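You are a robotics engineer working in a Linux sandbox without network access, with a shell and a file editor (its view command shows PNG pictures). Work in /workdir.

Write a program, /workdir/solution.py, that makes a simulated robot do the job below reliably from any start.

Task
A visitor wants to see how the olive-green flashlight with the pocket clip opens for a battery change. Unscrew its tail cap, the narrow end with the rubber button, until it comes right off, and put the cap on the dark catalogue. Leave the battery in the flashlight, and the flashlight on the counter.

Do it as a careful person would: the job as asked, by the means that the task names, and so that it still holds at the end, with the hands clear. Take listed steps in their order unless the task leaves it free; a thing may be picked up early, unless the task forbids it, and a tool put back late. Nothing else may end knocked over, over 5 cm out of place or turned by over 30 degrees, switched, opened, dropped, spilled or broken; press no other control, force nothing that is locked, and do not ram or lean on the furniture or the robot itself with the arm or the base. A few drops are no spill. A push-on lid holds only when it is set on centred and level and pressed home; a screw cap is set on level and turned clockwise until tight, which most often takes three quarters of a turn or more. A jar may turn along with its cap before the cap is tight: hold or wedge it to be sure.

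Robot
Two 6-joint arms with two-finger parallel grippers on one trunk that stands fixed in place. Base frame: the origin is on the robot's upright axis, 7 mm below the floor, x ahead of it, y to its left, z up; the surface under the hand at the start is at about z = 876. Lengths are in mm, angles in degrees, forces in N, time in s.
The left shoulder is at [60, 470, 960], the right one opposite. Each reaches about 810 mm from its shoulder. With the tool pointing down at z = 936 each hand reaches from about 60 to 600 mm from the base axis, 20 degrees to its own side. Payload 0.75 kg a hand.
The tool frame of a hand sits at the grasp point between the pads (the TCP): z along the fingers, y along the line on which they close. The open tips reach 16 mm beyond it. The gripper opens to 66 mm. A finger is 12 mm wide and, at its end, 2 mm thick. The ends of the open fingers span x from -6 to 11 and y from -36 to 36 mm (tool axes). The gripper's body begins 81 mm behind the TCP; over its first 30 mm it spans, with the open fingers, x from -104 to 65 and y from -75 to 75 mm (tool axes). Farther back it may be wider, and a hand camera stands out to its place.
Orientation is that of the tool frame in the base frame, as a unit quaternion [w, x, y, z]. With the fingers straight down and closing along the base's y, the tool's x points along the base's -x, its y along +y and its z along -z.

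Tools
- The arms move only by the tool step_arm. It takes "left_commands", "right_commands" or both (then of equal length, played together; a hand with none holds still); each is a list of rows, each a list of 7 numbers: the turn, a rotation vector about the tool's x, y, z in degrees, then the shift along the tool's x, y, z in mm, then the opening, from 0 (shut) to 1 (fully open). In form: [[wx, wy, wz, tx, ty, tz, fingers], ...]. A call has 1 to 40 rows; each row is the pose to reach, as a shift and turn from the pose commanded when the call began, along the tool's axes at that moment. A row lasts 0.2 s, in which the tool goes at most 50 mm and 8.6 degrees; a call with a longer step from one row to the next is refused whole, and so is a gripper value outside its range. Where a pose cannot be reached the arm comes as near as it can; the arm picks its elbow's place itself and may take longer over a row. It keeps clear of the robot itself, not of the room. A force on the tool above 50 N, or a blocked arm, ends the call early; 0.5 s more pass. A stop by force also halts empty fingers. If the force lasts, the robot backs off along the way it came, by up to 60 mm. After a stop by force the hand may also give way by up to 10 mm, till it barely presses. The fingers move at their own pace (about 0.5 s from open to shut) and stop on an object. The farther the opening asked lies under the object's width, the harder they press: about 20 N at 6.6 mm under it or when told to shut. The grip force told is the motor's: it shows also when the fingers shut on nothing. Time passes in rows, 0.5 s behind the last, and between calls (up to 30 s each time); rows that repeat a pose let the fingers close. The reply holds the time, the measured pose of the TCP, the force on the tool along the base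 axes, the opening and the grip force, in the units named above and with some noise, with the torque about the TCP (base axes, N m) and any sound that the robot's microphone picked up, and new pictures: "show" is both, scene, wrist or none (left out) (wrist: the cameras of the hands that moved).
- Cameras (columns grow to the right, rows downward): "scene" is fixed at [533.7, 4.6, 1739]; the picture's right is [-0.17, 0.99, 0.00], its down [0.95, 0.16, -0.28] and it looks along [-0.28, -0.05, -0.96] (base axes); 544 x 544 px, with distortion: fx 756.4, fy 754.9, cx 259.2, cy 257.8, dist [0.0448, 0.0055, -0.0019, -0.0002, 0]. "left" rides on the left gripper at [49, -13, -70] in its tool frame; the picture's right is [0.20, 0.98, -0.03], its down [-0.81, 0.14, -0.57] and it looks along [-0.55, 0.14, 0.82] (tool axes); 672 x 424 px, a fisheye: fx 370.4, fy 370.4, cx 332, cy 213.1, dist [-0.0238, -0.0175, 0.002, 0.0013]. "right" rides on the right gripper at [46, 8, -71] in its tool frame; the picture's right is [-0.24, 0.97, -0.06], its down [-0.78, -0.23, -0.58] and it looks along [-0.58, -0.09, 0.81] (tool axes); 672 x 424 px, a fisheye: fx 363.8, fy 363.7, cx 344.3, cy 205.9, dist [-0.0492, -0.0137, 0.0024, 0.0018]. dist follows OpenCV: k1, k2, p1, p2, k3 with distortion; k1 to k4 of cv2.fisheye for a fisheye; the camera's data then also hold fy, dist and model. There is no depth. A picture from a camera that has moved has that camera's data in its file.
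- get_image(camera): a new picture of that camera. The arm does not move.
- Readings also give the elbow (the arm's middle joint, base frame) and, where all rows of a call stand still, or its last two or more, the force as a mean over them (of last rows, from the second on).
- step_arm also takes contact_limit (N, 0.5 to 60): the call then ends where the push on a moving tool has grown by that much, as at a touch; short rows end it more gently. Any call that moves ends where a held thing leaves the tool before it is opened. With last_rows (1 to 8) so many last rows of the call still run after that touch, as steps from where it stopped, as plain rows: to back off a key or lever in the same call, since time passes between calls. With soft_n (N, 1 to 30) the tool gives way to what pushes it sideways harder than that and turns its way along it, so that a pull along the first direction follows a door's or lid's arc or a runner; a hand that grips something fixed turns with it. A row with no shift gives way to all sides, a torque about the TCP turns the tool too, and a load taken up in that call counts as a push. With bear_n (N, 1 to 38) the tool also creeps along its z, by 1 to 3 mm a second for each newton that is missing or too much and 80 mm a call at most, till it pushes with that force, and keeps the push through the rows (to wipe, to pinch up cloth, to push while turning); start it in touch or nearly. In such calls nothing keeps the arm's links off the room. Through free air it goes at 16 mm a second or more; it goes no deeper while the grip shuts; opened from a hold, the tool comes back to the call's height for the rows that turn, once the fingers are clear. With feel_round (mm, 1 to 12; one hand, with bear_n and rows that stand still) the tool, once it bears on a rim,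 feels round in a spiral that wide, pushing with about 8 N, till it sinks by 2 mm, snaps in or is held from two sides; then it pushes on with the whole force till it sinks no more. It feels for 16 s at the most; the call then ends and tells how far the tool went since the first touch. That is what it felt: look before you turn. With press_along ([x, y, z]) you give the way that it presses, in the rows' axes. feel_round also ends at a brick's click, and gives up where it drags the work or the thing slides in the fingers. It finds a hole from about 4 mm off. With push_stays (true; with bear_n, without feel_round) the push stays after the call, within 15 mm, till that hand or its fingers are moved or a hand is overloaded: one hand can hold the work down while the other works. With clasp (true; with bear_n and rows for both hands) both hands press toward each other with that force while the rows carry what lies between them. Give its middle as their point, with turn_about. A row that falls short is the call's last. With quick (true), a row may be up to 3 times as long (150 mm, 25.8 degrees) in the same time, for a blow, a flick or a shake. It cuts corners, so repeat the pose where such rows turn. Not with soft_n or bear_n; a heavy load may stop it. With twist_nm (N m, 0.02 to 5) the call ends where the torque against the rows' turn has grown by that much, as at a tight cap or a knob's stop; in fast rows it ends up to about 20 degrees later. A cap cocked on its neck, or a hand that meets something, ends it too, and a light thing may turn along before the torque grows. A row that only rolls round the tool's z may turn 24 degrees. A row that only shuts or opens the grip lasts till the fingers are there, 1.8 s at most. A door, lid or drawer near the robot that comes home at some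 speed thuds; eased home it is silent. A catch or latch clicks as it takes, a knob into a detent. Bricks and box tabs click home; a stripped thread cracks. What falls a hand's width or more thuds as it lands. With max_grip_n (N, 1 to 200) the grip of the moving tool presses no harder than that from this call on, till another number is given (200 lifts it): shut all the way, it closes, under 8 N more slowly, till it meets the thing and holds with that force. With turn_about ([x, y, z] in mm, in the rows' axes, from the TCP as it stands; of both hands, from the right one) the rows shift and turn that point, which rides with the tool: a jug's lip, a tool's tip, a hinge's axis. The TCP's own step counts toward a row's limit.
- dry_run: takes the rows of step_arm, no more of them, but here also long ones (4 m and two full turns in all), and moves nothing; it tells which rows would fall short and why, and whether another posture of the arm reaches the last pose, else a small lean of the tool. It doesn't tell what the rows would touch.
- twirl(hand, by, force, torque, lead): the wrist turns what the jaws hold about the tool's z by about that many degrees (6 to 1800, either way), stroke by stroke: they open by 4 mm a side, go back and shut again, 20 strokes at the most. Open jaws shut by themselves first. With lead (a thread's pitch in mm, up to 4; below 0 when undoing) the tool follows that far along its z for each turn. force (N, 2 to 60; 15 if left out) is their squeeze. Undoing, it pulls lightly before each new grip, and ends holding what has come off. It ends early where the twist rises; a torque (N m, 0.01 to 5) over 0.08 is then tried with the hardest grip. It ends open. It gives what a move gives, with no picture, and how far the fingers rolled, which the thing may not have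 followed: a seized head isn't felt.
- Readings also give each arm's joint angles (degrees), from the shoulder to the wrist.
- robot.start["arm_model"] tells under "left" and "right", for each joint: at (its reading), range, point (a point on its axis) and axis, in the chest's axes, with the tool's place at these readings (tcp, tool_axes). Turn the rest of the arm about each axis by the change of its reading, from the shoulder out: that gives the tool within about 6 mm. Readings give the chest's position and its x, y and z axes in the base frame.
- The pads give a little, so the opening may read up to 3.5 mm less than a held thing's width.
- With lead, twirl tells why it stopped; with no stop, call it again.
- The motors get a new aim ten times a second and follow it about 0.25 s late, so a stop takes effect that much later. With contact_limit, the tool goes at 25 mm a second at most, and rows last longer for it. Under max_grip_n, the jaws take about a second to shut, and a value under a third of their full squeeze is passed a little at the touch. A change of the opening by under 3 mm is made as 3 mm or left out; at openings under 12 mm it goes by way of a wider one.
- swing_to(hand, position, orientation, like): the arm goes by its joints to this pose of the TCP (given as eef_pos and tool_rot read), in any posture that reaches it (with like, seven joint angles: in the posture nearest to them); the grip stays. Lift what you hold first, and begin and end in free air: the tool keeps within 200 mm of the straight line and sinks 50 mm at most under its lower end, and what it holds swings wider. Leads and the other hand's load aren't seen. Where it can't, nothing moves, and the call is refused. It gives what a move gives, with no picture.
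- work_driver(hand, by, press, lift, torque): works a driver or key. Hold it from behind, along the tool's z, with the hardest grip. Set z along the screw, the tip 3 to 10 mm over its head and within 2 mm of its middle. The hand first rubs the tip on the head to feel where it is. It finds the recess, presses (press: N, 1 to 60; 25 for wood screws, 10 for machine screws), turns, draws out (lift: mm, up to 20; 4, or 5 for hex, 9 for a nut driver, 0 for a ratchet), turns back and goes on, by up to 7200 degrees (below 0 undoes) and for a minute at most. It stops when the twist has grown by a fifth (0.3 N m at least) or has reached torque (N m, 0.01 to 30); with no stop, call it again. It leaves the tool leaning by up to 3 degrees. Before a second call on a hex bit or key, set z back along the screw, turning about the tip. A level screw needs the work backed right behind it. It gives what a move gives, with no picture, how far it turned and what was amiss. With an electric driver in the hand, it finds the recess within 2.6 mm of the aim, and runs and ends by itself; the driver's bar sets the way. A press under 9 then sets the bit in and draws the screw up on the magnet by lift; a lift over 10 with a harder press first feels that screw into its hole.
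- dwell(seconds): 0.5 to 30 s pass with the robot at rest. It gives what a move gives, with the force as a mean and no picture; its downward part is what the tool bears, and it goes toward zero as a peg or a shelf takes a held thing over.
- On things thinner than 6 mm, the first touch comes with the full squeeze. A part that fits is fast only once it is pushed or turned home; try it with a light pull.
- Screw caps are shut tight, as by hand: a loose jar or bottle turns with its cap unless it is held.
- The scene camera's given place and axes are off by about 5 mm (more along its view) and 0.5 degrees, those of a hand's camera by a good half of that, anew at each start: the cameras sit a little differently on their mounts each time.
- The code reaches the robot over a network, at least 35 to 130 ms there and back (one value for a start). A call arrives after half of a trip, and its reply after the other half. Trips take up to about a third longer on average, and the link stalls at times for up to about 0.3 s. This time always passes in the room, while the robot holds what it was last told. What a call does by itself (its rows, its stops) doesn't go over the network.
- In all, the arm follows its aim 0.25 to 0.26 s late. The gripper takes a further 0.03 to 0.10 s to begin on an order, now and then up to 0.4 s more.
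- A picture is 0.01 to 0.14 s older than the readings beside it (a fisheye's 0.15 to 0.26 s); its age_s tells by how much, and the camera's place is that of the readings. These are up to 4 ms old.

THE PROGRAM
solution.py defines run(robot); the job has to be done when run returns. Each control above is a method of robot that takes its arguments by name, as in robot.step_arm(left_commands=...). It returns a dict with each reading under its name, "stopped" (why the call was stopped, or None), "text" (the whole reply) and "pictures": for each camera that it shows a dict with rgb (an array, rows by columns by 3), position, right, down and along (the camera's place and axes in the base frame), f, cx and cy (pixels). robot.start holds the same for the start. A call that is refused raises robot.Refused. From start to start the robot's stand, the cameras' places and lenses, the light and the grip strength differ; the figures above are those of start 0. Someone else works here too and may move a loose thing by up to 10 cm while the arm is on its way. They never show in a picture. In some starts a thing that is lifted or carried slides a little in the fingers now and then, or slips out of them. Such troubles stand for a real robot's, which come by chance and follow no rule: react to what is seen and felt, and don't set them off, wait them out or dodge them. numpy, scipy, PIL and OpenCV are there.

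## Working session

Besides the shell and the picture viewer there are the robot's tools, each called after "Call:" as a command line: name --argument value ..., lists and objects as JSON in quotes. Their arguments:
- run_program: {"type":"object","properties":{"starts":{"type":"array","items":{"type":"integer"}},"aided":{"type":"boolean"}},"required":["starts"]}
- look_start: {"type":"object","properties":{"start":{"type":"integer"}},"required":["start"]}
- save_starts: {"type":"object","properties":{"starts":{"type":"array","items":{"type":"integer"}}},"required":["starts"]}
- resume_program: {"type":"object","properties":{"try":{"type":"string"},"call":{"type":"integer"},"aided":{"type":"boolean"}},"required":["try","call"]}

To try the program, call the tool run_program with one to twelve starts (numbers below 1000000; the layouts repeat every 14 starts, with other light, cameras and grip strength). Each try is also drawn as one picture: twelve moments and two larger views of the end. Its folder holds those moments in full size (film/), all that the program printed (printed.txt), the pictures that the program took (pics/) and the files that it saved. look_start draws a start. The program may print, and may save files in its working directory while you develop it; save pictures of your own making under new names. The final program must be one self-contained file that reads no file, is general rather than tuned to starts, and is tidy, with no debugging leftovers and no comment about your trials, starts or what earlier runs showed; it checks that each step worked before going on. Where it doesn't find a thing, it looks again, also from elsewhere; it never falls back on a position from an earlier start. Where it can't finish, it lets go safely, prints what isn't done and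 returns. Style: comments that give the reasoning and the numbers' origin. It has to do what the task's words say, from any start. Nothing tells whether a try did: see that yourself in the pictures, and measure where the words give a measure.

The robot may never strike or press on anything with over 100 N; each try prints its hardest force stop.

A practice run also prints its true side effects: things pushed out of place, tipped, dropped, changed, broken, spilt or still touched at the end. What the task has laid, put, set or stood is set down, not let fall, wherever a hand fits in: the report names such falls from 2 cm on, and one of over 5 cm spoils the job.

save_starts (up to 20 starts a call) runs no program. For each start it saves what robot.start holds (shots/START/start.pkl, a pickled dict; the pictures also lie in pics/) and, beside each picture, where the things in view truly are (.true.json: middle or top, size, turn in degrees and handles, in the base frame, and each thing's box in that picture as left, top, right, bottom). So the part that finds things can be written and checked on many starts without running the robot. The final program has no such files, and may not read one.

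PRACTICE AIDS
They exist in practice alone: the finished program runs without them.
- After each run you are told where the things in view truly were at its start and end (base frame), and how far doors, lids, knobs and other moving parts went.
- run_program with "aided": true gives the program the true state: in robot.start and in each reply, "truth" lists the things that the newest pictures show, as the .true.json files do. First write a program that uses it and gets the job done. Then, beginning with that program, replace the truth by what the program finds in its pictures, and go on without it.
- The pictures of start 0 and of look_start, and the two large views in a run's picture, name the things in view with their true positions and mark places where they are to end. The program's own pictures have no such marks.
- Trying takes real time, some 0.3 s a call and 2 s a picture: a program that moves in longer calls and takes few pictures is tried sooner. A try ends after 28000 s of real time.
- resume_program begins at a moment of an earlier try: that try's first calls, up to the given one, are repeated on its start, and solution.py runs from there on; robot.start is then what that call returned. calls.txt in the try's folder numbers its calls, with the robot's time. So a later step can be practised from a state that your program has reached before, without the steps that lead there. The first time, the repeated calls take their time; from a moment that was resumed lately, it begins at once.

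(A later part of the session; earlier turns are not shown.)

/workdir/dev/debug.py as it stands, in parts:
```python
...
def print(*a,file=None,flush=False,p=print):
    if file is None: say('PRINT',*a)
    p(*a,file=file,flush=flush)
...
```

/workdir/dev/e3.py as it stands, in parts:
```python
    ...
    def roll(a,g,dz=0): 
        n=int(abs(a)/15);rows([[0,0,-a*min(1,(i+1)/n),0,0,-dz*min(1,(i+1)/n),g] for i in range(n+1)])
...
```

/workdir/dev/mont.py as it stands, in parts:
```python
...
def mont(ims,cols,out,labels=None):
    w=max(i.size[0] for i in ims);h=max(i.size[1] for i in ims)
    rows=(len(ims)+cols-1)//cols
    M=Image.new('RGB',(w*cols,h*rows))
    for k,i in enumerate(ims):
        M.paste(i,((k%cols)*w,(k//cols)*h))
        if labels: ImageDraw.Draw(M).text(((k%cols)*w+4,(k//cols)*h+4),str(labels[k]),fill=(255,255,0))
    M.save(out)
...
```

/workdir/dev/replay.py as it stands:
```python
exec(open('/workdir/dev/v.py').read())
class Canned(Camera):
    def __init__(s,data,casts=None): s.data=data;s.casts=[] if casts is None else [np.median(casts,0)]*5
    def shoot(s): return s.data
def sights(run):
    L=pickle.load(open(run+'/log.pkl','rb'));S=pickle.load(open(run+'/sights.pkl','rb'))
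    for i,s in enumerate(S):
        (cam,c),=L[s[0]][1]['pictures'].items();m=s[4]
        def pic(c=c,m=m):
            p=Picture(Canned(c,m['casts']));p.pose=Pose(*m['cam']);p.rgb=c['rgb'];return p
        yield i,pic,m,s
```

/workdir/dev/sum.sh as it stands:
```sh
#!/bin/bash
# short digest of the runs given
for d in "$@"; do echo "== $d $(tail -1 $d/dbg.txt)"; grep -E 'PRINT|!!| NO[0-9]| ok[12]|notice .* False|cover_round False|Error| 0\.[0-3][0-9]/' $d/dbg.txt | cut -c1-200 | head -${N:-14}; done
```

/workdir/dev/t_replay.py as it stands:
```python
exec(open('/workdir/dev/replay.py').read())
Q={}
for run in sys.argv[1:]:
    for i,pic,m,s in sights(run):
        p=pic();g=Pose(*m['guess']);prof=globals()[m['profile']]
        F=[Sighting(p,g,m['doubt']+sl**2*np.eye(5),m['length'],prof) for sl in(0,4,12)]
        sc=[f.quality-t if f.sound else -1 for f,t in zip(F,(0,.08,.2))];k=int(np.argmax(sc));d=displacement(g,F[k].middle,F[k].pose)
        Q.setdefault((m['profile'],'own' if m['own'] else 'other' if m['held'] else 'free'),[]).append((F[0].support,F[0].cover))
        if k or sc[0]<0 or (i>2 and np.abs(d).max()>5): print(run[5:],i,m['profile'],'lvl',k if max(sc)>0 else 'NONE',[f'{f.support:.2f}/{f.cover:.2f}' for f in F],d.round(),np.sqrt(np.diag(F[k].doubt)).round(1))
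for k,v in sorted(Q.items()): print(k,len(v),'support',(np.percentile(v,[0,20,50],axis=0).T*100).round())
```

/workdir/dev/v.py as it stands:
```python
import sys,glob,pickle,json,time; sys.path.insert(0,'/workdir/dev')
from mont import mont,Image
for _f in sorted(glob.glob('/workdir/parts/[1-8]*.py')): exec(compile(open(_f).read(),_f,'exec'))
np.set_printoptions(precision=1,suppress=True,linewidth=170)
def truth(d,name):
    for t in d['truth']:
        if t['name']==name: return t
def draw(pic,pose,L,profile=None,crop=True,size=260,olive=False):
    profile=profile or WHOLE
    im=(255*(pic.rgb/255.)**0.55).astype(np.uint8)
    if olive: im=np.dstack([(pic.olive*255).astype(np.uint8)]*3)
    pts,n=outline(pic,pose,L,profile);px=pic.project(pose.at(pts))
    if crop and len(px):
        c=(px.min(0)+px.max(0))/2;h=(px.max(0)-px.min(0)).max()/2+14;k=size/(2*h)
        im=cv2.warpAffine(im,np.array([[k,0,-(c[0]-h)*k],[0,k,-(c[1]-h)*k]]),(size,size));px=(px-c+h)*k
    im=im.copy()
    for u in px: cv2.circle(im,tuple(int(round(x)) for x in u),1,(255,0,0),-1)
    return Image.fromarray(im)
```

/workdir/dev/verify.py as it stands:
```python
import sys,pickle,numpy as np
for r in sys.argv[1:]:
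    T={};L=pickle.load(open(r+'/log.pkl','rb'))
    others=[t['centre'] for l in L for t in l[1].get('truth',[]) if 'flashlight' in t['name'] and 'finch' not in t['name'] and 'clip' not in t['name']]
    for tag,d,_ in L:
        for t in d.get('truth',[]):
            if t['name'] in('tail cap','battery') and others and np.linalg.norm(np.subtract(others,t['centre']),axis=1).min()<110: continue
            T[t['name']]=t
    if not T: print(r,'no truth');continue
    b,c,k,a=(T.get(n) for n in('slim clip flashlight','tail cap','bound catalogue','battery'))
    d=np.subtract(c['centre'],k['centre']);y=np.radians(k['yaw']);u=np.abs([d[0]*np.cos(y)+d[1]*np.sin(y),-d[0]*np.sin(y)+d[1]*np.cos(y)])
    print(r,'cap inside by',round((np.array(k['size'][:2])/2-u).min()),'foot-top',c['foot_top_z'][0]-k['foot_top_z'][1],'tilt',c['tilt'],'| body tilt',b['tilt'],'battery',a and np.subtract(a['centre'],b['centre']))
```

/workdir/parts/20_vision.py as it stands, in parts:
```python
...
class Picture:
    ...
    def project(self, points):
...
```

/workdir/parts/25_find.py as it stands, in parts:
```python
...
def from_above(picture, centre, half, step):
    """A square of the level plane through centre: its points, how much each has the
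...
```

```bash
cd /workdir; cat parts/*.py > dev/good2.py; python3 dev/verify.py runs/025_* | cut -c10-; dev/sum.sh runs/025_* | grep -v "PRINT Done" | cut -c1-110
```

```text
start1000 cap inside by 69 foot-top 0.0 tilt 0 | body tilt 0 battery [-1. -1. 41.]
start1001 cap inside by 42 foot-top 0.0 tilt 0 | body tilt 0 battery [ 0. -1. 36.]
start1002 cap inside by 61 foot-top 0.0 tilt 0 | body tilt 0 battery [-1.  1. 40.]
start1003 cap inside by 40 foot-top 0.0 tilt 0 | body tilt 0 battery [-1. -1. 40.]
start1004 cap inside by 47 foot-top 0.0 tilt 0 | body tilt 0 battery [ 0.  0. 35.]
start1005 cap inside by 55 foot-top 0.0 tilt 0 | body tilt 0 battery [ 0.  0. 36.]
start1006 cap inside by 33 foot-top 0.0 tilt 0 | body tilt 0 battery [-1.  0. 37.]
start1007 cap inside by 26 foot-top 0.0 tilt 0 | body tilt 0 battery [ 0.  0. 36.]
start1008 cap inside by 50 foot-top 0.0 tilt 0 | body tilt 0 battery [-1.  0. 36.]
start1009 cap inside by 58 foot-top 0.0 tilt 0 | body tilt 0 battery [-1.  0. 36.]
start1011 cap inside by 60 foot-top 0.0 tilt 0 | body tilt 0 battery [ 0.  0. 40.]
start1012 cap inside by 41 foot-top 0.0 tilt 0 | body tilt 0 battery [ 0.  1. 41.]
== runs/025_start1000 [154 297s] real 465 cpu 25
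== runs/025_start1001 [158 316s] real 482 cpu 26
== runs/025_start1002 [150 291s] real 429 cpu 25
== runs/025_start1003 [156 294s] real 433 cpu 29
[52 95s]   see#10 l fla ok0 0.39/0.57 inn [-1 0 -1 0 0] L 142.7 tilt 36 err [-8 3 7] 35
== runs/025_start1004 [163 341s] real 543 cpu 31
[45 87s]   see#8 l fla ok1 0.61/0.67 inn [7 -6 3 1 -1] L 132.5 tilt 21 err [3 4 0] 20
== runs/025_start1005 [168 339s] real 534 cpu 33
[103 225s]   cover_round False 29 [536.7 -172.1 903.9]
[103 225s] PRINT Mishap: the catalogue is not where it was.
== runs/025_start1006 [158 311s] real 494 cpu 29
[48 90s]   see#9 l fla ok1 0.61/0.64 inn [-1 -4 2 2 -4] L 136.0 tilt 26 err [4 2 1] 23
== runs/025_start1007 [147 290s] real 445 cpu 24
[48 90s]   see#9 l fla ok1 0.52/0.64 inn [1 -1 -6 -1 -2] L 129.3 tilt 22 err [7 -1 1] 22
== runs/025_start1008 [170 322s] real 504 cpu 32
[52 93s]   see#9 l fla ok1 0.51/0.63 inn [2 4 -5 1 -1] L 133.8 tilt 21 err [5 -1 0] 21
[109 224s]   cover_round False 29 [496.6 -193 877.7]
[109 224s] PRINT Mishap: the catalogue is not where it was.
== runs/025_start1009 [154 320s] real 489 cpu 27
[48 95s]   see#8 l fla ok1 0.70/0.77 inn [-10 5 -18 5 -4] L 132.4 tilt 22 err [6 -7 -3] 20
[99 222s]   see#19 r cap ok0 0.39/0.44 inn [0 0 1 -1 1] L 132.2 tilt 24 err [3 -11 -5] 24
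== runs/025_start1011 [180 350s] real 556 cpu 32
[112 228s]   see#20 l fla NO0 0.00/0.37 inn [0 0 0 0 0] L 149.1 tilt 33 err [-3 5 -2] 34
== runs/025_start1012 [150 309s] real 466 cpu 27
[42 74s]   see#6 l fla ok1 0.43/0.61 inn [0 -1 -20 3 -4] L 147.9 tilt 5 err [5 1 13] 0
[44 82s]   see#7 l fla ok1 0.84/0.72 inn [2 -6 -9 -4 6] L 147.8 tilt 37 err [1 -1 3] 36
[47 91s]   see#8 r fla ok1 0.58/0.71 inn [-4 -1 5 -1 -5] L 147.5 tilt 37 err [-2 -4 6] 35
[135 284s]   see#26 l fla ok1 0.79/0.80 inn [0 2 -11 2 -1] L 147.2 tilt 2 err [7 -2 5] 3
```

```bash
cd /workdir && grep -E "fingers|see#([5-9]|1[01]|2[3-8]) |creep|STAND" runs/025_start1012/dbg.txt | cut -c1-110 | sed -n '1,14p;/see#23/,$p'; python3 - <<'E'
exec(open('/workdir/dev/replay.py').read())
ims=[];lab=[]
for i,pic,m,s in sights('runs/025_start1012'):
    if i in(6,7,26):
        p=pic();a=(255*(p.rgb/255.)**0.55).astype(np.uint8)
        for u in s[1]: cv2.circle(a,tuple(int(round(x)) for x in u),1,(255,0,0),-1)
        ims.append(Image.fromarray(a[:300,180:500]));lab.append(str(i))
ims.append(Image.new('RGB',(320,300)));lab.append('')
for run,pt in(('1005',[536.7,-172.1,903.9]),('1008',[496.6,-193,877.7])):
    for i,pic,m,s in sights('runs/025_start'+run):
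        if s[0]==29:
            p=pic();P,cov,_=from_above(p,np.array(pt),150,1.0);im=cv2.remap(p.rgb,p.project(P).astype(np.float32),None,1)
            ims+=[Image.fromarray(im),Image.fromarray(np.uint8(from_above(p,np.array(pt),150,2.0)[1]*255)).resize((300,300)).convert('RGB')];lab+=[run]*2
mont(ims,4,'dev/m0.png',lab)
L=pickle.load(open('runs/025_start1012/log.pkl','rb'))
for tag,d,_ in L:
    t=[t for t in d['truth'] if t['name']=='slim clip flashlight']
    if t and (38<int(tag)<50 or 125<int(tag)<140):
        R=Rotation.from_quat(np.roll(d['left_tool_rot'],-1)).as_matrix() if 'left_tool_rot' in d else None
        print(tag,t[0]['centre'],t[0]['tilt'],R is not None and R.T@(np.array(t[0]['centre'])-d['left_eef_pos']))
E
```

```text
[26 45s]   fingers l 66 -> 66.0 F [0.4 -2.6 6.8]
[38 68s]   see#5 l fla ok0 0.53/0.68 inn [0 0 -1 0 0] L 146.5 tilt 0 err [5 0 0] 0
[40 72s]   fingers l 0 -> 25.7 F [6.1 5.5 3.2]
[42 74s]   see#6 l fla ok1 0.43/0.61 inn [0 -1 -20 3 -4] L 147.9 tilt 5 err [5 1 13] 0
[44 82s]   see#7 l fla ok1 0.84/0.72 inn [2 -6 -9 -4 6] L 147.8 tilt 37 err [1 -1 3] 36
[47 91s]   see#8 r fla ok1 0.58/0.71 inn [-4 -1 5 -1 -5] L 147.5 tilt 37 err [-2 -4 6] 35
[50 95s]   see#9 r fla ok0 0.65/0.65 inn [1 -3 0 2 0] L 147.5 tilt 37 err [0 -4 4] 35
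[52 97s]   see#10 r fla ok0 0.46/0.58 inn [3 0 0 2 0] L 147.2 tilt 37 err [3 -3 4] 35
[54 101s]   fingers r 0 -> 30.2 F [-14.8 -24.5 -8.5]
[56 104s]   fingers l 44 -> 43.7 F [3 -3.5 8.6]
[58 109s]   fingers l 66 -> 65.7 F [-1.7 1.8 -5.1]
[59 109s]   see#11 l fla ok0 0.90/0.76 inn [1 2 -2 2 -1] L 147.3 tilt 36 err [7 0 3] 35
[70 140s]   fingers l 0 -> 25.4 F [1.5 1.3 7.1]
[75 157s]   fingers l 44 -> 44.2 F [1.6 0.7 2.5]
[123 261s]   see#23 l fla ok0 0.81/0.89 inn [1 0 -2 0 0] L 146.9 tilt 38 err [7 1 3] 38
[126 266s]   fingers l 0 -> 26.7 F [0.8 -0.9 9.3]
[128 269s]   fingers r 44 -> 44.3 F [-8.2 -12.8 -6]
[130 273s]   fingers r 66 -> 66.0 F [15.1 22.5 9.9]
[131 273s]   see#24 r fla ok0 0.62/0.44 inn [-4 -5 -2 -3 3] L 147.0 tilt 39 err [4 -1 4] 39
[132 273s]   see#25 l fla ok0 0.81/0.91 inn [1 0 0 1 -2] L 147.1 tilt 39 err [4 -1 4] 39
[132 273s] STAND
[135 284s]   see#26 l fla ok1 0.79/0.80 inn [0 2 -11 2 -1] L 147.2 tilt 2 err [7 -2 5] 3
[138 289s]   creep [429.6 762.4 1119.5] [21.9 14.7 12] 26.7
[139 290s]   creep [429.1 762 1119.3] [22 13.7 14] 26.7
[140 291s]   creep [428.5 761.5 1119.8] [19.4 14.1 14.2] 26.7
[142 294s]   fingers l 44 -> 43.6 F [1.3 0.7 1.6]
[144 299s]   fingers l 66 -> 65.7 F [-8.5 -6.3 -9.4]
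[145 299s]   see#27 l fla ok0 0.79/0.83 inn [-2 2 -2 -1 0] L 147.1 tilt 1 err [8 -2 5] 0
[147 302s]   see#28 l fla ok0 0.70/0.73 inn [-1 -3 2 1 -1] L 147.2 tilt 1 err [9 -1 5] 0
42 [422.0, 760.0, 1062.0] 0 False
44 [302.0, 133.0, 1154.0] 36 False
47 [305.0, 136.0, 1153.0] 35 False
131 [301.0, 136.0, 1146.0] 39 False
132 [301.0, 136.0, 1146.0] 39 False
135 [421.0, 764.0, 1078.0] 3 False
```

View /workdir/dev/m0.png

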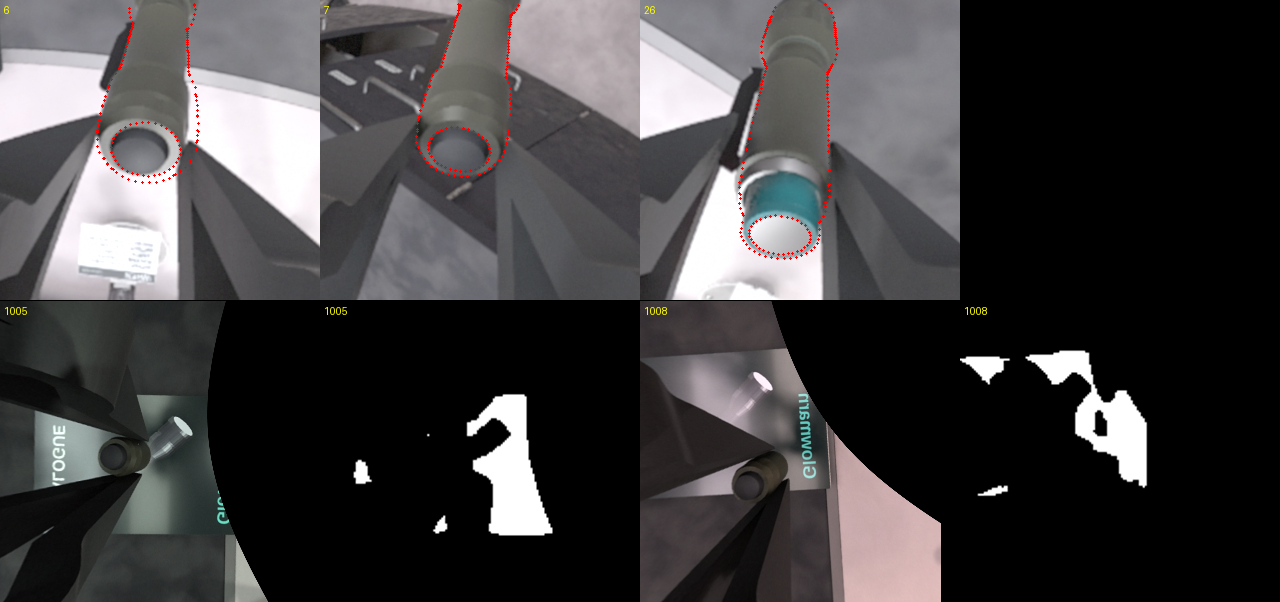

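```bash
cd /workdir && wc -l parts/*.py && cat parts/10_geometry.py parts/20_vision.py parts/25_find.py
```

```text
  132 parts/10_geometry.py
  281 parts/20_vision.py
  105 parts/25_find.py
  195 parts/30_arm.py
  172 parts/40_estimate.py
  208 parts/50_plan.py
  520 parts/60_job.py
 1613 total
import cv2
import numpy as np
from scipy.spatial.transform import Rotation

UP = np.array([0.0, 0.0, 1.0])


class Trouble(Exception):
    """A step did not work; the message says what was seen or felt."""


# ---------------------------------------------------------------- geometry
# Lengths are in mm and angles in degrees. Most functions also take stacks of
# vectors, rotations or poses, so that a search can rate many tries at once.

def dot(a, b):
    return np.sum(a * b, axis=-1)


def norm(v):
    return np.linalg.norm(v, axis=-1)


def column(x):
    return np.asarray(x, float)[..., None]


def unit(v):
    return v / column(norm(v) + 1e-12)


def ramp(x, low, high):
    return np.clip((x - low) / (high - low), 0, 1)


def turn(vector):
    """Rotation matrix of a rotation vector."""
    flat = np.radians(np.reshape(vector, (-1, 3)))
    return Rotation.from_rotvec(flat).as_matrix().reshape(np.shape(vector) + (3,))


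def turn_vector(rot):
    return np.degrees(Rotation.from_matrix(rot).as_rotvec())


def rot_y(angle):
    return turn(column(angle) * [0, 1, 0])


def rot_z(angle):
    return turn(column(angle) * UP)


def angle_between(a, b):
    return np.degrees(np.arctan2(norm(np.cross(a, b)), dot(a, b)))


def align(a, b):
    """The least rotation that takes direction a to direction b."""
    return turn(unit(np.cross(a, b)) * column(angle_between(a, b)))


def across(v, axis):
    """The part of v that is square to the unit vector axis."""
    return v - axis * column(dot(v, axis))


def bearing(v):
    return np.degrees(np.arctan2(v[..., 1], v[..., 0]))


def slopes(function, x, step=0.01):
    """Jacobian by differences."""
    value = function(x)
    return np.array([function(x + step * e) - value for e in np.eye(len(x))]).T / step


def cheapest(cost, guess, spread, counts, narrowing=0.6):
    """Random search: each round scatters tries, ever closer, round the best so far."""
    random = np.random.default_rng(0)
    best = np.atleast_2d(np.array(guess, float))
    for k, count in enumerate(counts):
        scatter = random.normal(size=(count, best.shape[1])) * spread * narrowing ** k
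        tries = np.r_[best, best[random.integers(len(best), size=count)] + scatter]
        best = tries[np.argsort(cost(tries))[:12]]
    return best[0]


class Pose:
    """A frame: place p and axes R (columns)."""

    def __init__(self, p=(0, 0, 0), R=np.eye(3)):
        self.p, self.R = np.array(p, float), np.array(R, float)

    def __matmul__(self, other):
        return Pose(self.p + (self.R @ column(other.p))[..., 0], self.R @ other.R)

    def pick(self, index):
        """One pose of a stack."""
        return Pose(np.broadcast_to(self.p, self.R.shape[:-1])[index], self.R[index])

    def inverse(self):
        return Pose(R=self.R.swapaxes(-1, -2)) @ Pose(-self.p)

    def at(self, points):
        """Where a point, or a list of points, of this frame lies."""
        if np.ndim(points) == 1:
            return self.p + self.R @ points
        return self.p[..., None, :] + points @ self.R.swapaxes(-1, -2)

    def shifted(self, by):
        return Pose(self.p + by, self.R)

    def backed(self, by):
        return self.shifted(-by * self.z)

    def rolled(self, angle):
        return Pose(self.p, self.R @ rot_z(angle))

    def turned(self, rot, about):
        return Pose(about, rot) @ self.shifted(-about)

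    def toward(self, other, share):
        """The poses at these shares of the straight way to other."""
        return Pose(self.p + column(share) * (other.p - self.p),
                    self.R @ turn(column(share) * turn_vector(self.R.T @ other.R)))

    @property
    def z(self):
        return self.R[..., 2]


# ---------------------------------------------------------------- pictures

class Camera:
    """Takes pictures, and learns its colour cast from the first ones, which look down."""

    def __init__(self, robot, name):
        self.robot, self.name, self.casts = robot, name, []

    def shoot(self):
        return self.robot.get_image(camera=self.name)["pictures"][self.name]

    def cast(self, tint, light):
        """The commonest tint of the dim parts is that of the grey mat and robot."""
        if len(self.casts) < 5:
            dim = tint[(light > 28) & (light < max(70, np.percentile(light, 30)))][::7]
            cast = np.array([np.percentile(dim[:, 0], 25), np.median(dim[:, 1])])
            for _ in range(8):
                cast = np.average(dim, axis=0, weights=np.exp(-np.sum((dim - cast) ** 2, 1) / 0.005))
            self.casts.append(cast)
        return np.float32(np.median(self.casts, axis=0))


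class Picture:
    """A new picture with its lens, its place and its colour maps."""

    def __init__(self, camera):
        self.data = data = camera.shoot()
        axes = np.array([data["right"], data["down"], data["along"]], float).T
        self.pose = Pose(data["position"], Rotation.from_matrix(axes).as_matrix())
        rgb = np.asarray(data["rgb"], np.float32)
        self.light = cv2.GaussianBlur(rgb.mean(2), (0, 0), 0.7)
        # Colour is judged by ratios of the channels, which shading hardly changes.
        red, green, blue = np.moveaxis(np.log(rgb + 4), 2, 0)
        tint = np.dstack([(red + green) / 2 - blue, green - red])
        # Deep shade is grainy, so there the tint is a mean over more of the shade.
        shade = np.float32(ramp(self.light, 24, 14))[..., None]
        wide = cv2.GaussianBlur(np.dstack([tint * shade, shade]), (0, 0), 3.0)
        tint = (1 - shade) * cv2.GaussianBlur(tint, (0, 0), 1.0) + shade * wide[..., :2] / (wide[..., 2:] + 1e-3)
        self.yellow, self.green = np.moveaxis(tint - camera.cast(tint, self.light), 2, 0).copy()
        # Olive is a dark yellow. Carpet and wood are redder, and lids lighter.
        shade = shade[..., 0]
        self.olive = (ramp(self.yellow - 0.05 * shade, 0.05, 0.13) * ramp(self.light, 135, 90)
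                      * ramp(self.green + 0.3 * self.yellow + 0.06 * shade, -0.035, 0.005)
                      * ramp(self.green, 0.25, 0.15))
        # The battery's wrap and the catalogue's title; glints make them paler.
        self.teal = ramp(self.green + 0.15 * ramp(self.light, 50, 80), 0.2, 0.36) * ramp(self.yellow, 0.04, -0.02)
        self.olive_or_teal = np.maximum(self.olive, self.teal)

    def paint(self, profile):
        """How much each pixel has the colour of this part."""
        return self.olive_or_teal if profile is OPEN else self.olive

    def project(self, points):
        x, y, z = np.moveaxis((points - self.pose.p) @ self.pose.R, -1, 0)
        k = self.data["dist"]
        if self.data["model"] == "fisheye":
            r = np.hypot(x, y) + 1e-9
            t = np.arctan2(r, z)
            t2 = np.minimum(t * t, 1.5)
            t = t * (1 + t2 * (k[0] + t2 * (k[1] + t2 * (k[2] + t2 * k[3]))))
            u, v = x / r * t, y / r * t
        else:
            a, b = x / np.maximum(z, 1), y / np.maximum(z, 1)
            r2 = np.minimum(a * a + b * b, 2)
            radial = 1 + r2 * (k[0] + r2 * (k[1] + r2 * k[4]))
            u = a * radial + 2 * k[2] * a * b + k[3] * (r2 + 2 * a * a)
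            v = b * radial + 2 * k[3] * a * b + k[2] * (r2 + 2 * b * b)
        return np.stack([self.data["cx"] + self.data["f"] * u,
                         self.data["cy"] + self.data["fy"] * v], -1)

    def rays(self, pixels):
        uv = ((np.reshape(pixels, (-1, 2)) - [self.data["cx"], self.data["cy"]])
              / [self.data["f"], self.data["fy"]])
        lens = cv2.fisheye if self.data["model"] == "fisheye" else cv2
        flat = lens.undistortPoints(uv[:, None], np.eye(3), np.array(self.data["dist"], float))
        return unit(np.c_[flat.reshape(-1, 2), np.ones(len(uv))]) @ self.pose.R.T

    def shows(self, pixels, margin=0):
        size = np.array(self.light.shape[::-1]) - 1
        return np.all((pixels >= margin) & (pixels <= size - margin), axis=-1)

    @staticmethod
    def sample(image, pixels):
        """Values of image at an (n, m, 2) array of pixels; 0 outside."""
        return cv2.remap(image, pixels.astype(np.float32), None, cv2.INTER_LINEAR)


# ---------------------------------------------------------------- the flashlight's outline

# (height, radius) from the lens end, in shares of the length from the lens to
# the cap's top; measured on side views. The length itself is found by looking.
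BODY = [(0.03, 0.106), (0.26, 0.106), (0.355, 0.082), (0.385, 0.076), (0.825, 0.074)]
CAP = [(0.826, 0.086), (0.927, 0.087), (0.982, 0.082), (1.0, 0.071)]
NECK, BATTERY = [(0.826, 0.068), (0.86, 0.068)], [(0.861, 0.058), (0.917, 0.058)]
WHOLE, OPEN = BODY + CAP, BODY + NECK + BATTERY
BUTTON = 0.78                       # the cap's button, or the battery's pole: its share of the top's radius
RIM = CAP[0][0]
HEAD_GRIP = 0.15                    # the middle of the head, which is the widest part
TUBE_GRIP = 0.76                    # just under the neck; the battery above it is thinner


def outline(picture, pose, length, profile):
    """Points of the outline that the camera sees, in the thing's own frame,
    and for each the direction in the picture that leads out of the olive."""
    height, radius = np.array(profile).T * length
    eye = pose.inverse().at(picture.pose.p)
    toward, off_axis = np.arctan2(eye[1], eye[0]), np.hypot(eye[0], eye[1]) + 1e-6

    def ring(h, r, a):
        return np.stack(np.broadcast_arrays(r * np.cos(toward + a), r * np.sin(toward + a), h), -1)

    def see(points):
        return picture.project(pose.at(points))

    # Candidates: each rim, and on each cone the two lines that a ray grazes.
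    around = np.linspace(0, 2 * np.pi, 36, endpoint=False)
    points = [ring(h, r, around) for h, r in zip(height, radius)]
    onward = [ring(h, r, around + 0.02) for h, r in zip(height, radius)]
    solid = np.zeros(np.array(picture.light.shape) * 2, np.uint8)
    for i in range(len(height) - 1):
        steps = int((height[i + 1] - height[i]) / 2.5)
        slope = (radius[i + 1] - radius[i]) / (height[i + 1] - height[i])
        graze = (radius[i] + slope * (eye[2] - height[i])) / off_axis
        h = np.linspace(height[i], height[i + 1], steps + 2)
        r = np.interp(h, height, radius)
        discs = see(ring(h[:, None], r[:, None], around)).clip(-2000, 2000)
        for k in range(0, steps + 1, 3):
            hull = cv2.convexHull(np.int32(discs[k:k + 4].reshape(-1, 2) * 32))
            cv2.fillConvexPoly(solid, hull, 1, shift=4)
        if steps and abs(graze) < 1:
            for a in (np.arccos(graze), -np.arccos(graze)):
                points.append(ring(h[1:-1], r[1:-1], a))
                onward.append(ring(h[1:-1] + 0.3, r[1:-1] + 0.3 * slope, a))
    points, onward = np.concatenate(points), np.concatenate(onward)
    pixels = see(points)
    normals = unit(see(onward) - pixels)[:, ::-1] * [1, -1]
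    # Those with the thing on one side only belong to the outline.
    sides = picture.sample(solid, 2 * (pixels[:, None] + normals[:, None] * [[1.3], [-1.3]]))
    normals[sides[:, 0] > 0] *= -1
    keep = (sides[:, 0] != sides[:, 1]) & picture.shows(pixels, 4)
    points, normals = points[keep], normals[keep]
    # From above, the button or the pole is a sharp ring inside the top.
    if eye[2] - height[-1] > 0.7 * off_axis:
        button = ring(height[-1], BUTTON * radius[-1], around)
        pixels = see(button)
        points = np.r_[points, button]
        normals = np.r_[normals, unit(pixels.mean(0) - pixels)]
    return points, normals


def find_edges(picture, profile, pixels, normals, span):
    """How far along each normal the olive ends (pixels), and how clearly."""
    steps = np.arange(-span - 5, span + 5.1, 0.5)
    line = pixels[:, None] + normals[:, None] * steps[:, None]
    tangents = (normals[:, ::-1] * [1, -1])[:, None]
    olive, light, yellow = (sum(picture.sample(image, line + k * tangents) for k in (-1.5, 0, 1.5)) / 3
                            for image in (picture.paint(profile), picture.light, picture.yellow))
    # The olive map tells which edge is meant, the sharper brightness where it is.
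    olive = cv2.blur(olive, (9, 1))
    inside, outside = olive[:, 4:-16], olive[:, 16:-4]
    slope = np.hypot((light[:, 11:-7] - light[:, 7:-11]) / 50, (yellow[:, 11:-7] - yellow[:, 7:-11]) * 1.5)
    before, here, after = slope[:, :-2], slope[:, 1:-1], slope[:, 2:]
    clear = ((here >= before) & (here > after)) * ramp(here, 0.02, 0.14) \
        * (0.2 + 0.8 * ramp(inside - outside, 0, 0.5)) * (1 - outside)
    steps = steps[10:-10]
    best = np.arange(len(pixels)), np.argmax(clear * here ** 0.2 * np.exp(-(steps / span) ** 2), axis=1)
    fine = 0.25 * (after[best] - before[best]) / (2 * here[best] - before[best] - after[best] + 1e-6)
    return steps[best[1]] + np.clip(fine, -0.25, 0.25), clear[best]


def overlap(picture, feet, axes, length, profile):
    """Rates many placings at once: the olive that each covers, less the other
    colours that it covers, and all that it covers (as solid angles)."""
    height, radius = np.array(profile).T * length
    slices = 16
    thick = (height[-1] - height[0]) / slices
    h = np.r_[height[0] + thick * (np.arange(slices) + 0.5), height[0], height[-1]]
    r = np.interp(np.minimum(h, height[-1] - 3), height, radius)
    middle = feet[:, None] + axes[:, None] * h[:, None]
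    sight = middle - picture.pose.p
    far = norm(sight)
    steep = -dot(sight, axes[:, None]) / far
    side = unit(np.cross(axes, sight[:, 0]))[:, None] * r[:, None]
    out = unit(across(sight[:, 0], axes))[:, None] * (r[-2:] * [-1, 1])[:, None] * np.sign(steep[:, -2:, None])

    def gain(points):
        # Fingers and glints may hide olive, so other colours count less.
        pixels = picture.project(points)
        return 1.6 * picture.sample(picture.paint(profile), pixels) - 0.6 * picture.shows(pixels)

    # A strip along the axis, and half a disc at each end.
    area = np.c_[2 * r[:-2] * thick * np.sqrt(1 - steep[:, :-2] ** 2),
                 np.pi / 2 * r[-2:] ** 2 * np.abs(steep[:, -2:])] / far ** 2
    strip = sum(gain((middle + k * side)[:, :-2]) for k in (-0.88, -0.44, 0, 0.44, 0.88)) / 5
    ends = sum(gain(middle[:, -2:] + a * side[:, -2:] + b * out)
               for a, b in ((-0.8, 0.3), (0, 0.85), (0.8, 0.3))) / 3
    score = np.sum(area * np.c_[strip, ends], axis=1)
    button = np.pi * (BUTTON * radius[-1] / far[:, -1]) ** 2 * np.maximum(steep[:, -1], 0)
    return score - 1.5 * button * gain(middle[:, -1:] + axes[:, None])[:, 0], area.sum(1)


def middle_of(profile, length):
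    return UP * (profile[0][0] + profile[-1][0]) / 2 * length


def displaced(pose, middle, x):
    """The pose, shifted by x[:3] and tilted about its middle by x[3:] degrees."""
    return pose.turned(turn(x[..., 3:] @ pose.R[:, :2].T), pose.at(middle)).shifted(x[..., :3])


def displacement(pose, middle, other):
    """The x for which displaced(pose, middle, x) has the axis of other."""
    return np.r_[other.at(middle) - pose.at(middle),
                 turn_vector(align(pose.z, other.z)) @ pose.R[:, :2]]


class Sighting:
    """The outline, fitted to a picture near a guess whose displacement has the
    covariance doubt. The pose has its origin at the lens, z toward the tail."""

    def __init__(self, picture, guess, doubt, length, profile):
        self.picture, self.length, self.profile = picture, length, profile
        self.middle = middle_of(profile, length)
        self.support = 0.0                  # share of the outline that lies on edges
        self.cover = 0.0                    # share of the inside that is olive
        self.doubt = np.eye(5) * 1e6
        spread = np.linalg.cholesky(doubt)
        self.pose = self._place(guess, spread)
        for reach in (4.0, 3.0, 2.0, 1.5, 1.5):
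            self._refine(guess, spread, reach)
        score, area = overlap(picture, self.pose.p[None], self.pose.z[None], length, profile)
        self.cover = float((score[0] / area[0] + 0.6) / 1.6)
        # A true fit has 60 to 90 % of its outline on edges, less behind fingers.
        self.quality = self.support + 0.5 * min(self.cover, 0.9)
        self.sound = self.quality > 0.6 and min(self.support, self.cover) > 0.3

    def _place(self, guess, spread):
        """The placing that covers the most olive, and is not too unlikely."""
        shape = self.length, self.profile
        size = overlap(self.picture, guess.p[None], guess.z[None], *shape)[1]

        def cost(tries):
            poses = displaced(guess, self.middle, tries @ spread.T)
            score, area = overlap(self.picture, poses.p, poses.z, *shape)
            return 0.006 * dot(tries, tries) - score / (0.7 * size + 0.3 * area)

        best = cheapest(cost, np.zeros(5), 1.0, (5000, 2500, 1500, 1000), narrowing=0.43)
        return displaced(guess, self.middle, spread @ best)

    def _refine(self, guess, spread, reach):
        """Pulls the outline onto the edges within reach mm of it. The clip, glints
        and fingers hide or falsify some, so edges that lie far off count little."""
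        picture, pose = self.picture, self.pose
        sight = pose.at(self.middle) - picture.pose.p
        per_mm = min(picture.data["f"] / norm(sight), 8)
        points, normals = outline(picture, pose, self.length, self.profile)
        if len(points) < 20:
            self.support = 0.0
            return
        pixels = picture.project(pose.at(points))
        offset, clear = find_edges(picture, self.profile, pixels, normals, max(3, round(reach * per_mm)))
        effect = slopes(lambda x: np.sum(
            picture.project(displaced(pose, self.middle, x).at(points)) * normals, axis=1), np.zeros(5))
        prior = np.linalg.inv(spread @ spread.T) * 3
        wanted = displacement(pose, self.middle, guess)
        slack = max(0.7, 0.2 * reach * per_mm)
        x = np.zeros(5)
        for wider in (4, 3, 2, 1.5, 1, 1, 1, 1):
            weight = clear / ((wider * slack) ** 2 + (offset - effect @ x) ** 2)
            x = np.linalg.solve(effect.T * weight @ effect + prior,
                                effect.T * weight @ offset + prior @ wanted)
        self.pose = displaced(pose, self.middle, x)
        self.support = float(np.mean((clear > 0.3) & (np.abs(offset - effect @ x) < max(1.2, 0.6 * per_mm))))
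        # Neighbouring edge points err alike, so only a tenth of them count. Blur
        # may shift all of them by 0.3 pixels, and the profile is good to 1.2 %.
        inverse = np.linalg.inv(effect.T * weight @ effect + 1e-6 * np.eye(5))
        swell = 0.3 * inverse @ effect.T @ weight
        depth = np.r_[0.012 * sight, 0, 0]
        self.doubt = 10 * inverse + np.outer(swell, swell) + np.outer(depth, depth) + 0.5 ** 2 * np.eye(5)


# ---------------------------------------------------------------- finding things

CATALOGUE_THICKNESS = 0.064         # in flashlight lengths, about 9 mm; the touch tells the rest


def blobs(mask, least):
    """The pixel coordinates of each patch of a mask, largest first."""
    mask = cv2.morphologyEx(mask.astype(np.uint8), cv2.MORPH_CLOSE, np.ones((5, 5)))
    _, labels, stats, _ = cv2.connectedComponentsWithStats(mask)
    order = [i for i in np.argsort(-stats[:, 4]) if i and stats[i, 4] >= least]
    return [np.argwhere(labels == i)[:, ::-1].astype(float) for i in order[:30]]


def on_level(picture, pixels, z):
    """Where the rays of these pixels meet the height z."""
    rays = picture.rays(pixels)
    return picture.pose.p + rays * column((z - picture.pose.p[2]) / np.minimum(rays[:, 2], -0.05))


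def spot(picture, length, profile, levels, lying=False):
    """Sightings of olive things of this shape that rest on one of these heights."""
    middle = middle_of(profile, length)
    radii = np.array(profile)[:, 1] * length
    rots, rise = [np.eye(3)], middle[2]
    if lying:
        rots, rise = rot_z(np.arange(0, 360, 10)) @ rot_y(90), radii.max()
    found = []
    for pixels in blobs(picture.olive > 0.5, 60):
        centres = on_level(picture, pixels.mean(0), np.asarray(levels) + rise)
        poses = Pose(np.repeat(centres, len(rots), 0), np.tile(rots, (len(centres), 1, 1))) @ Pose(-middle)
        score, area = overlap(picture, poses.p, poses.z, length, profile)
        shared = (score + 0.6 * area) / 1.6
        likeness = shared / (area + len(pixels) / picture.data["f"] ** 2 - shared)
        best = np.argmax(likeness)
        if likeness[best] > 0.3:
            guess = poses.pick(best)
            sight = guess.at(middle) - picture.pose.p
            depth = np.r_[sight / sight[2] * (np.ptp(levels) / 6 + 3), 0, 0]
            doubt = np.diag(np.square([8.0, 8, 8, 4, 4])) + np.outer(depth, depth)
            found.append(Sighting(picture, guess, doubt, length, profile))
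    return [sighting for sighting in found if sighting.sound]


def bottle_places(picture, counter, length):
    """Where water bottles stand. They are clear, but their lids are bright yellow,
    0.22 flashlight lengths wide, and 1.5 such lengths over the counter."""
    yellow = (picture.yellow > 0.4) & (picture.light > 70) & (picture.green > -0.4)
    places = []
    for pixels in blobs(yellow, 40):
        place = on_level(picture, pixels.mean(0), counter + 1.5 * length)[0]
        sight = place - picture.pose.p
        sides = np.sort(cv2.minAreaRect(np.float32(pixels))[1]) * norm(sight) / picture.data["f"]
        if sight[2] < -0.35 * norm(sight) and sides[0] > 0.11 * length and sides[1] < 0.4 * length:
            places.append(place[:2])
    return places


def from_above(picture, centre, half, step):
    """A square of the level plane through centre: its points, how much each has the
    dark green of the catalogue's cover, and whether it has the teal of its title."""
    grid = np.arange(-half, half + 1, step)
    points = np.dstack(np.broadcast_arrays(centre[0] + grid, centre[1] + grid[:, None], centre[2]))
    pixels = picture.project(points)
    green, yellow, light, teal = (picture.sample(image, pixels)
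                                  for image in (picture.green, picture.yellow, picture.light, picture.teal))
    title = (teal > 0.8) & (yellow > -0.45) & (light > 70)
    green, yellow = (cv2.GaussianBlur(image, (0, 0), 1.2) for image in (green, yellow))
    return points, (green - yellow > 0.06) & (green > 0.03 - 0.5 * yellow) & (light > 18) & (light < 235), title


def catalogue_outline(picture, level, near, length):
    """The part of the catalogue's cover that the picture shows, as a convex
    outline in the base's x and y, or None."""
    step = 3.0
    points, cover, title = from_above(picture, np.r_[near[:2], level], 480, step)
    cover = cv2.morphologyEx(cover.astype(np.uint8), cv2.MORPH_OPEN, np.ones((5, 5)))
    for cells in blobs(cover, 0.25 * (length / step) ** 2):
        inside = tuple(cells.astype(int).T[::-1])
        hull = cv2.convexHull(np.float32(points[inside][:, :2]))
        # The cover measures about 1.1 by 1.6 flashlight lengths and has a teal title.
        short, long = np.sort(cv2.minAreaRect(hull)[1]) / length
        if 0.55 < short < 1.45 and long < 2.0 and title[inside].sum() > 8:
            return hull[:, 0].astype(float)
    return None


def depth_in(hull, points):
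    """How far inside a convex outline each point lies; below 0 outside."""
    return np.array([cv2.pointPolygonTest(np.float32(hull), (float(p[0]), float(p[1])), True) for p in points])


def cover_round(picture, point):
    """Whether a close view shows the catalogue's cover on all sides of a point."""
    points, cover, _ = from_above(picture, point, 90, 2.0)
    cover = cv2.morphologyEx(cover.astype(np.uint8), cv2.MORPH_OPEN, np.ones((5, 5))) > 0
    return cover.any() and depth_in(cv2.convexHull(np.float32(points[cover][:, :2])), [point])[0] > 12


def battery_shows(picture, pose, length):
    """Whether there is teal where the battery stands out of the open flashlight."""
    height, radius = np.array(BATTERY[-1]) * length
    rings = [rot_z(np.arange(0, 360, 10)) @ [radius, 0, height - down] for down in (0, 3, 6)]
    return picture.sample(picture.teal, picture.project(pose.at(np.array(rings)))).mean() > 0.1
```

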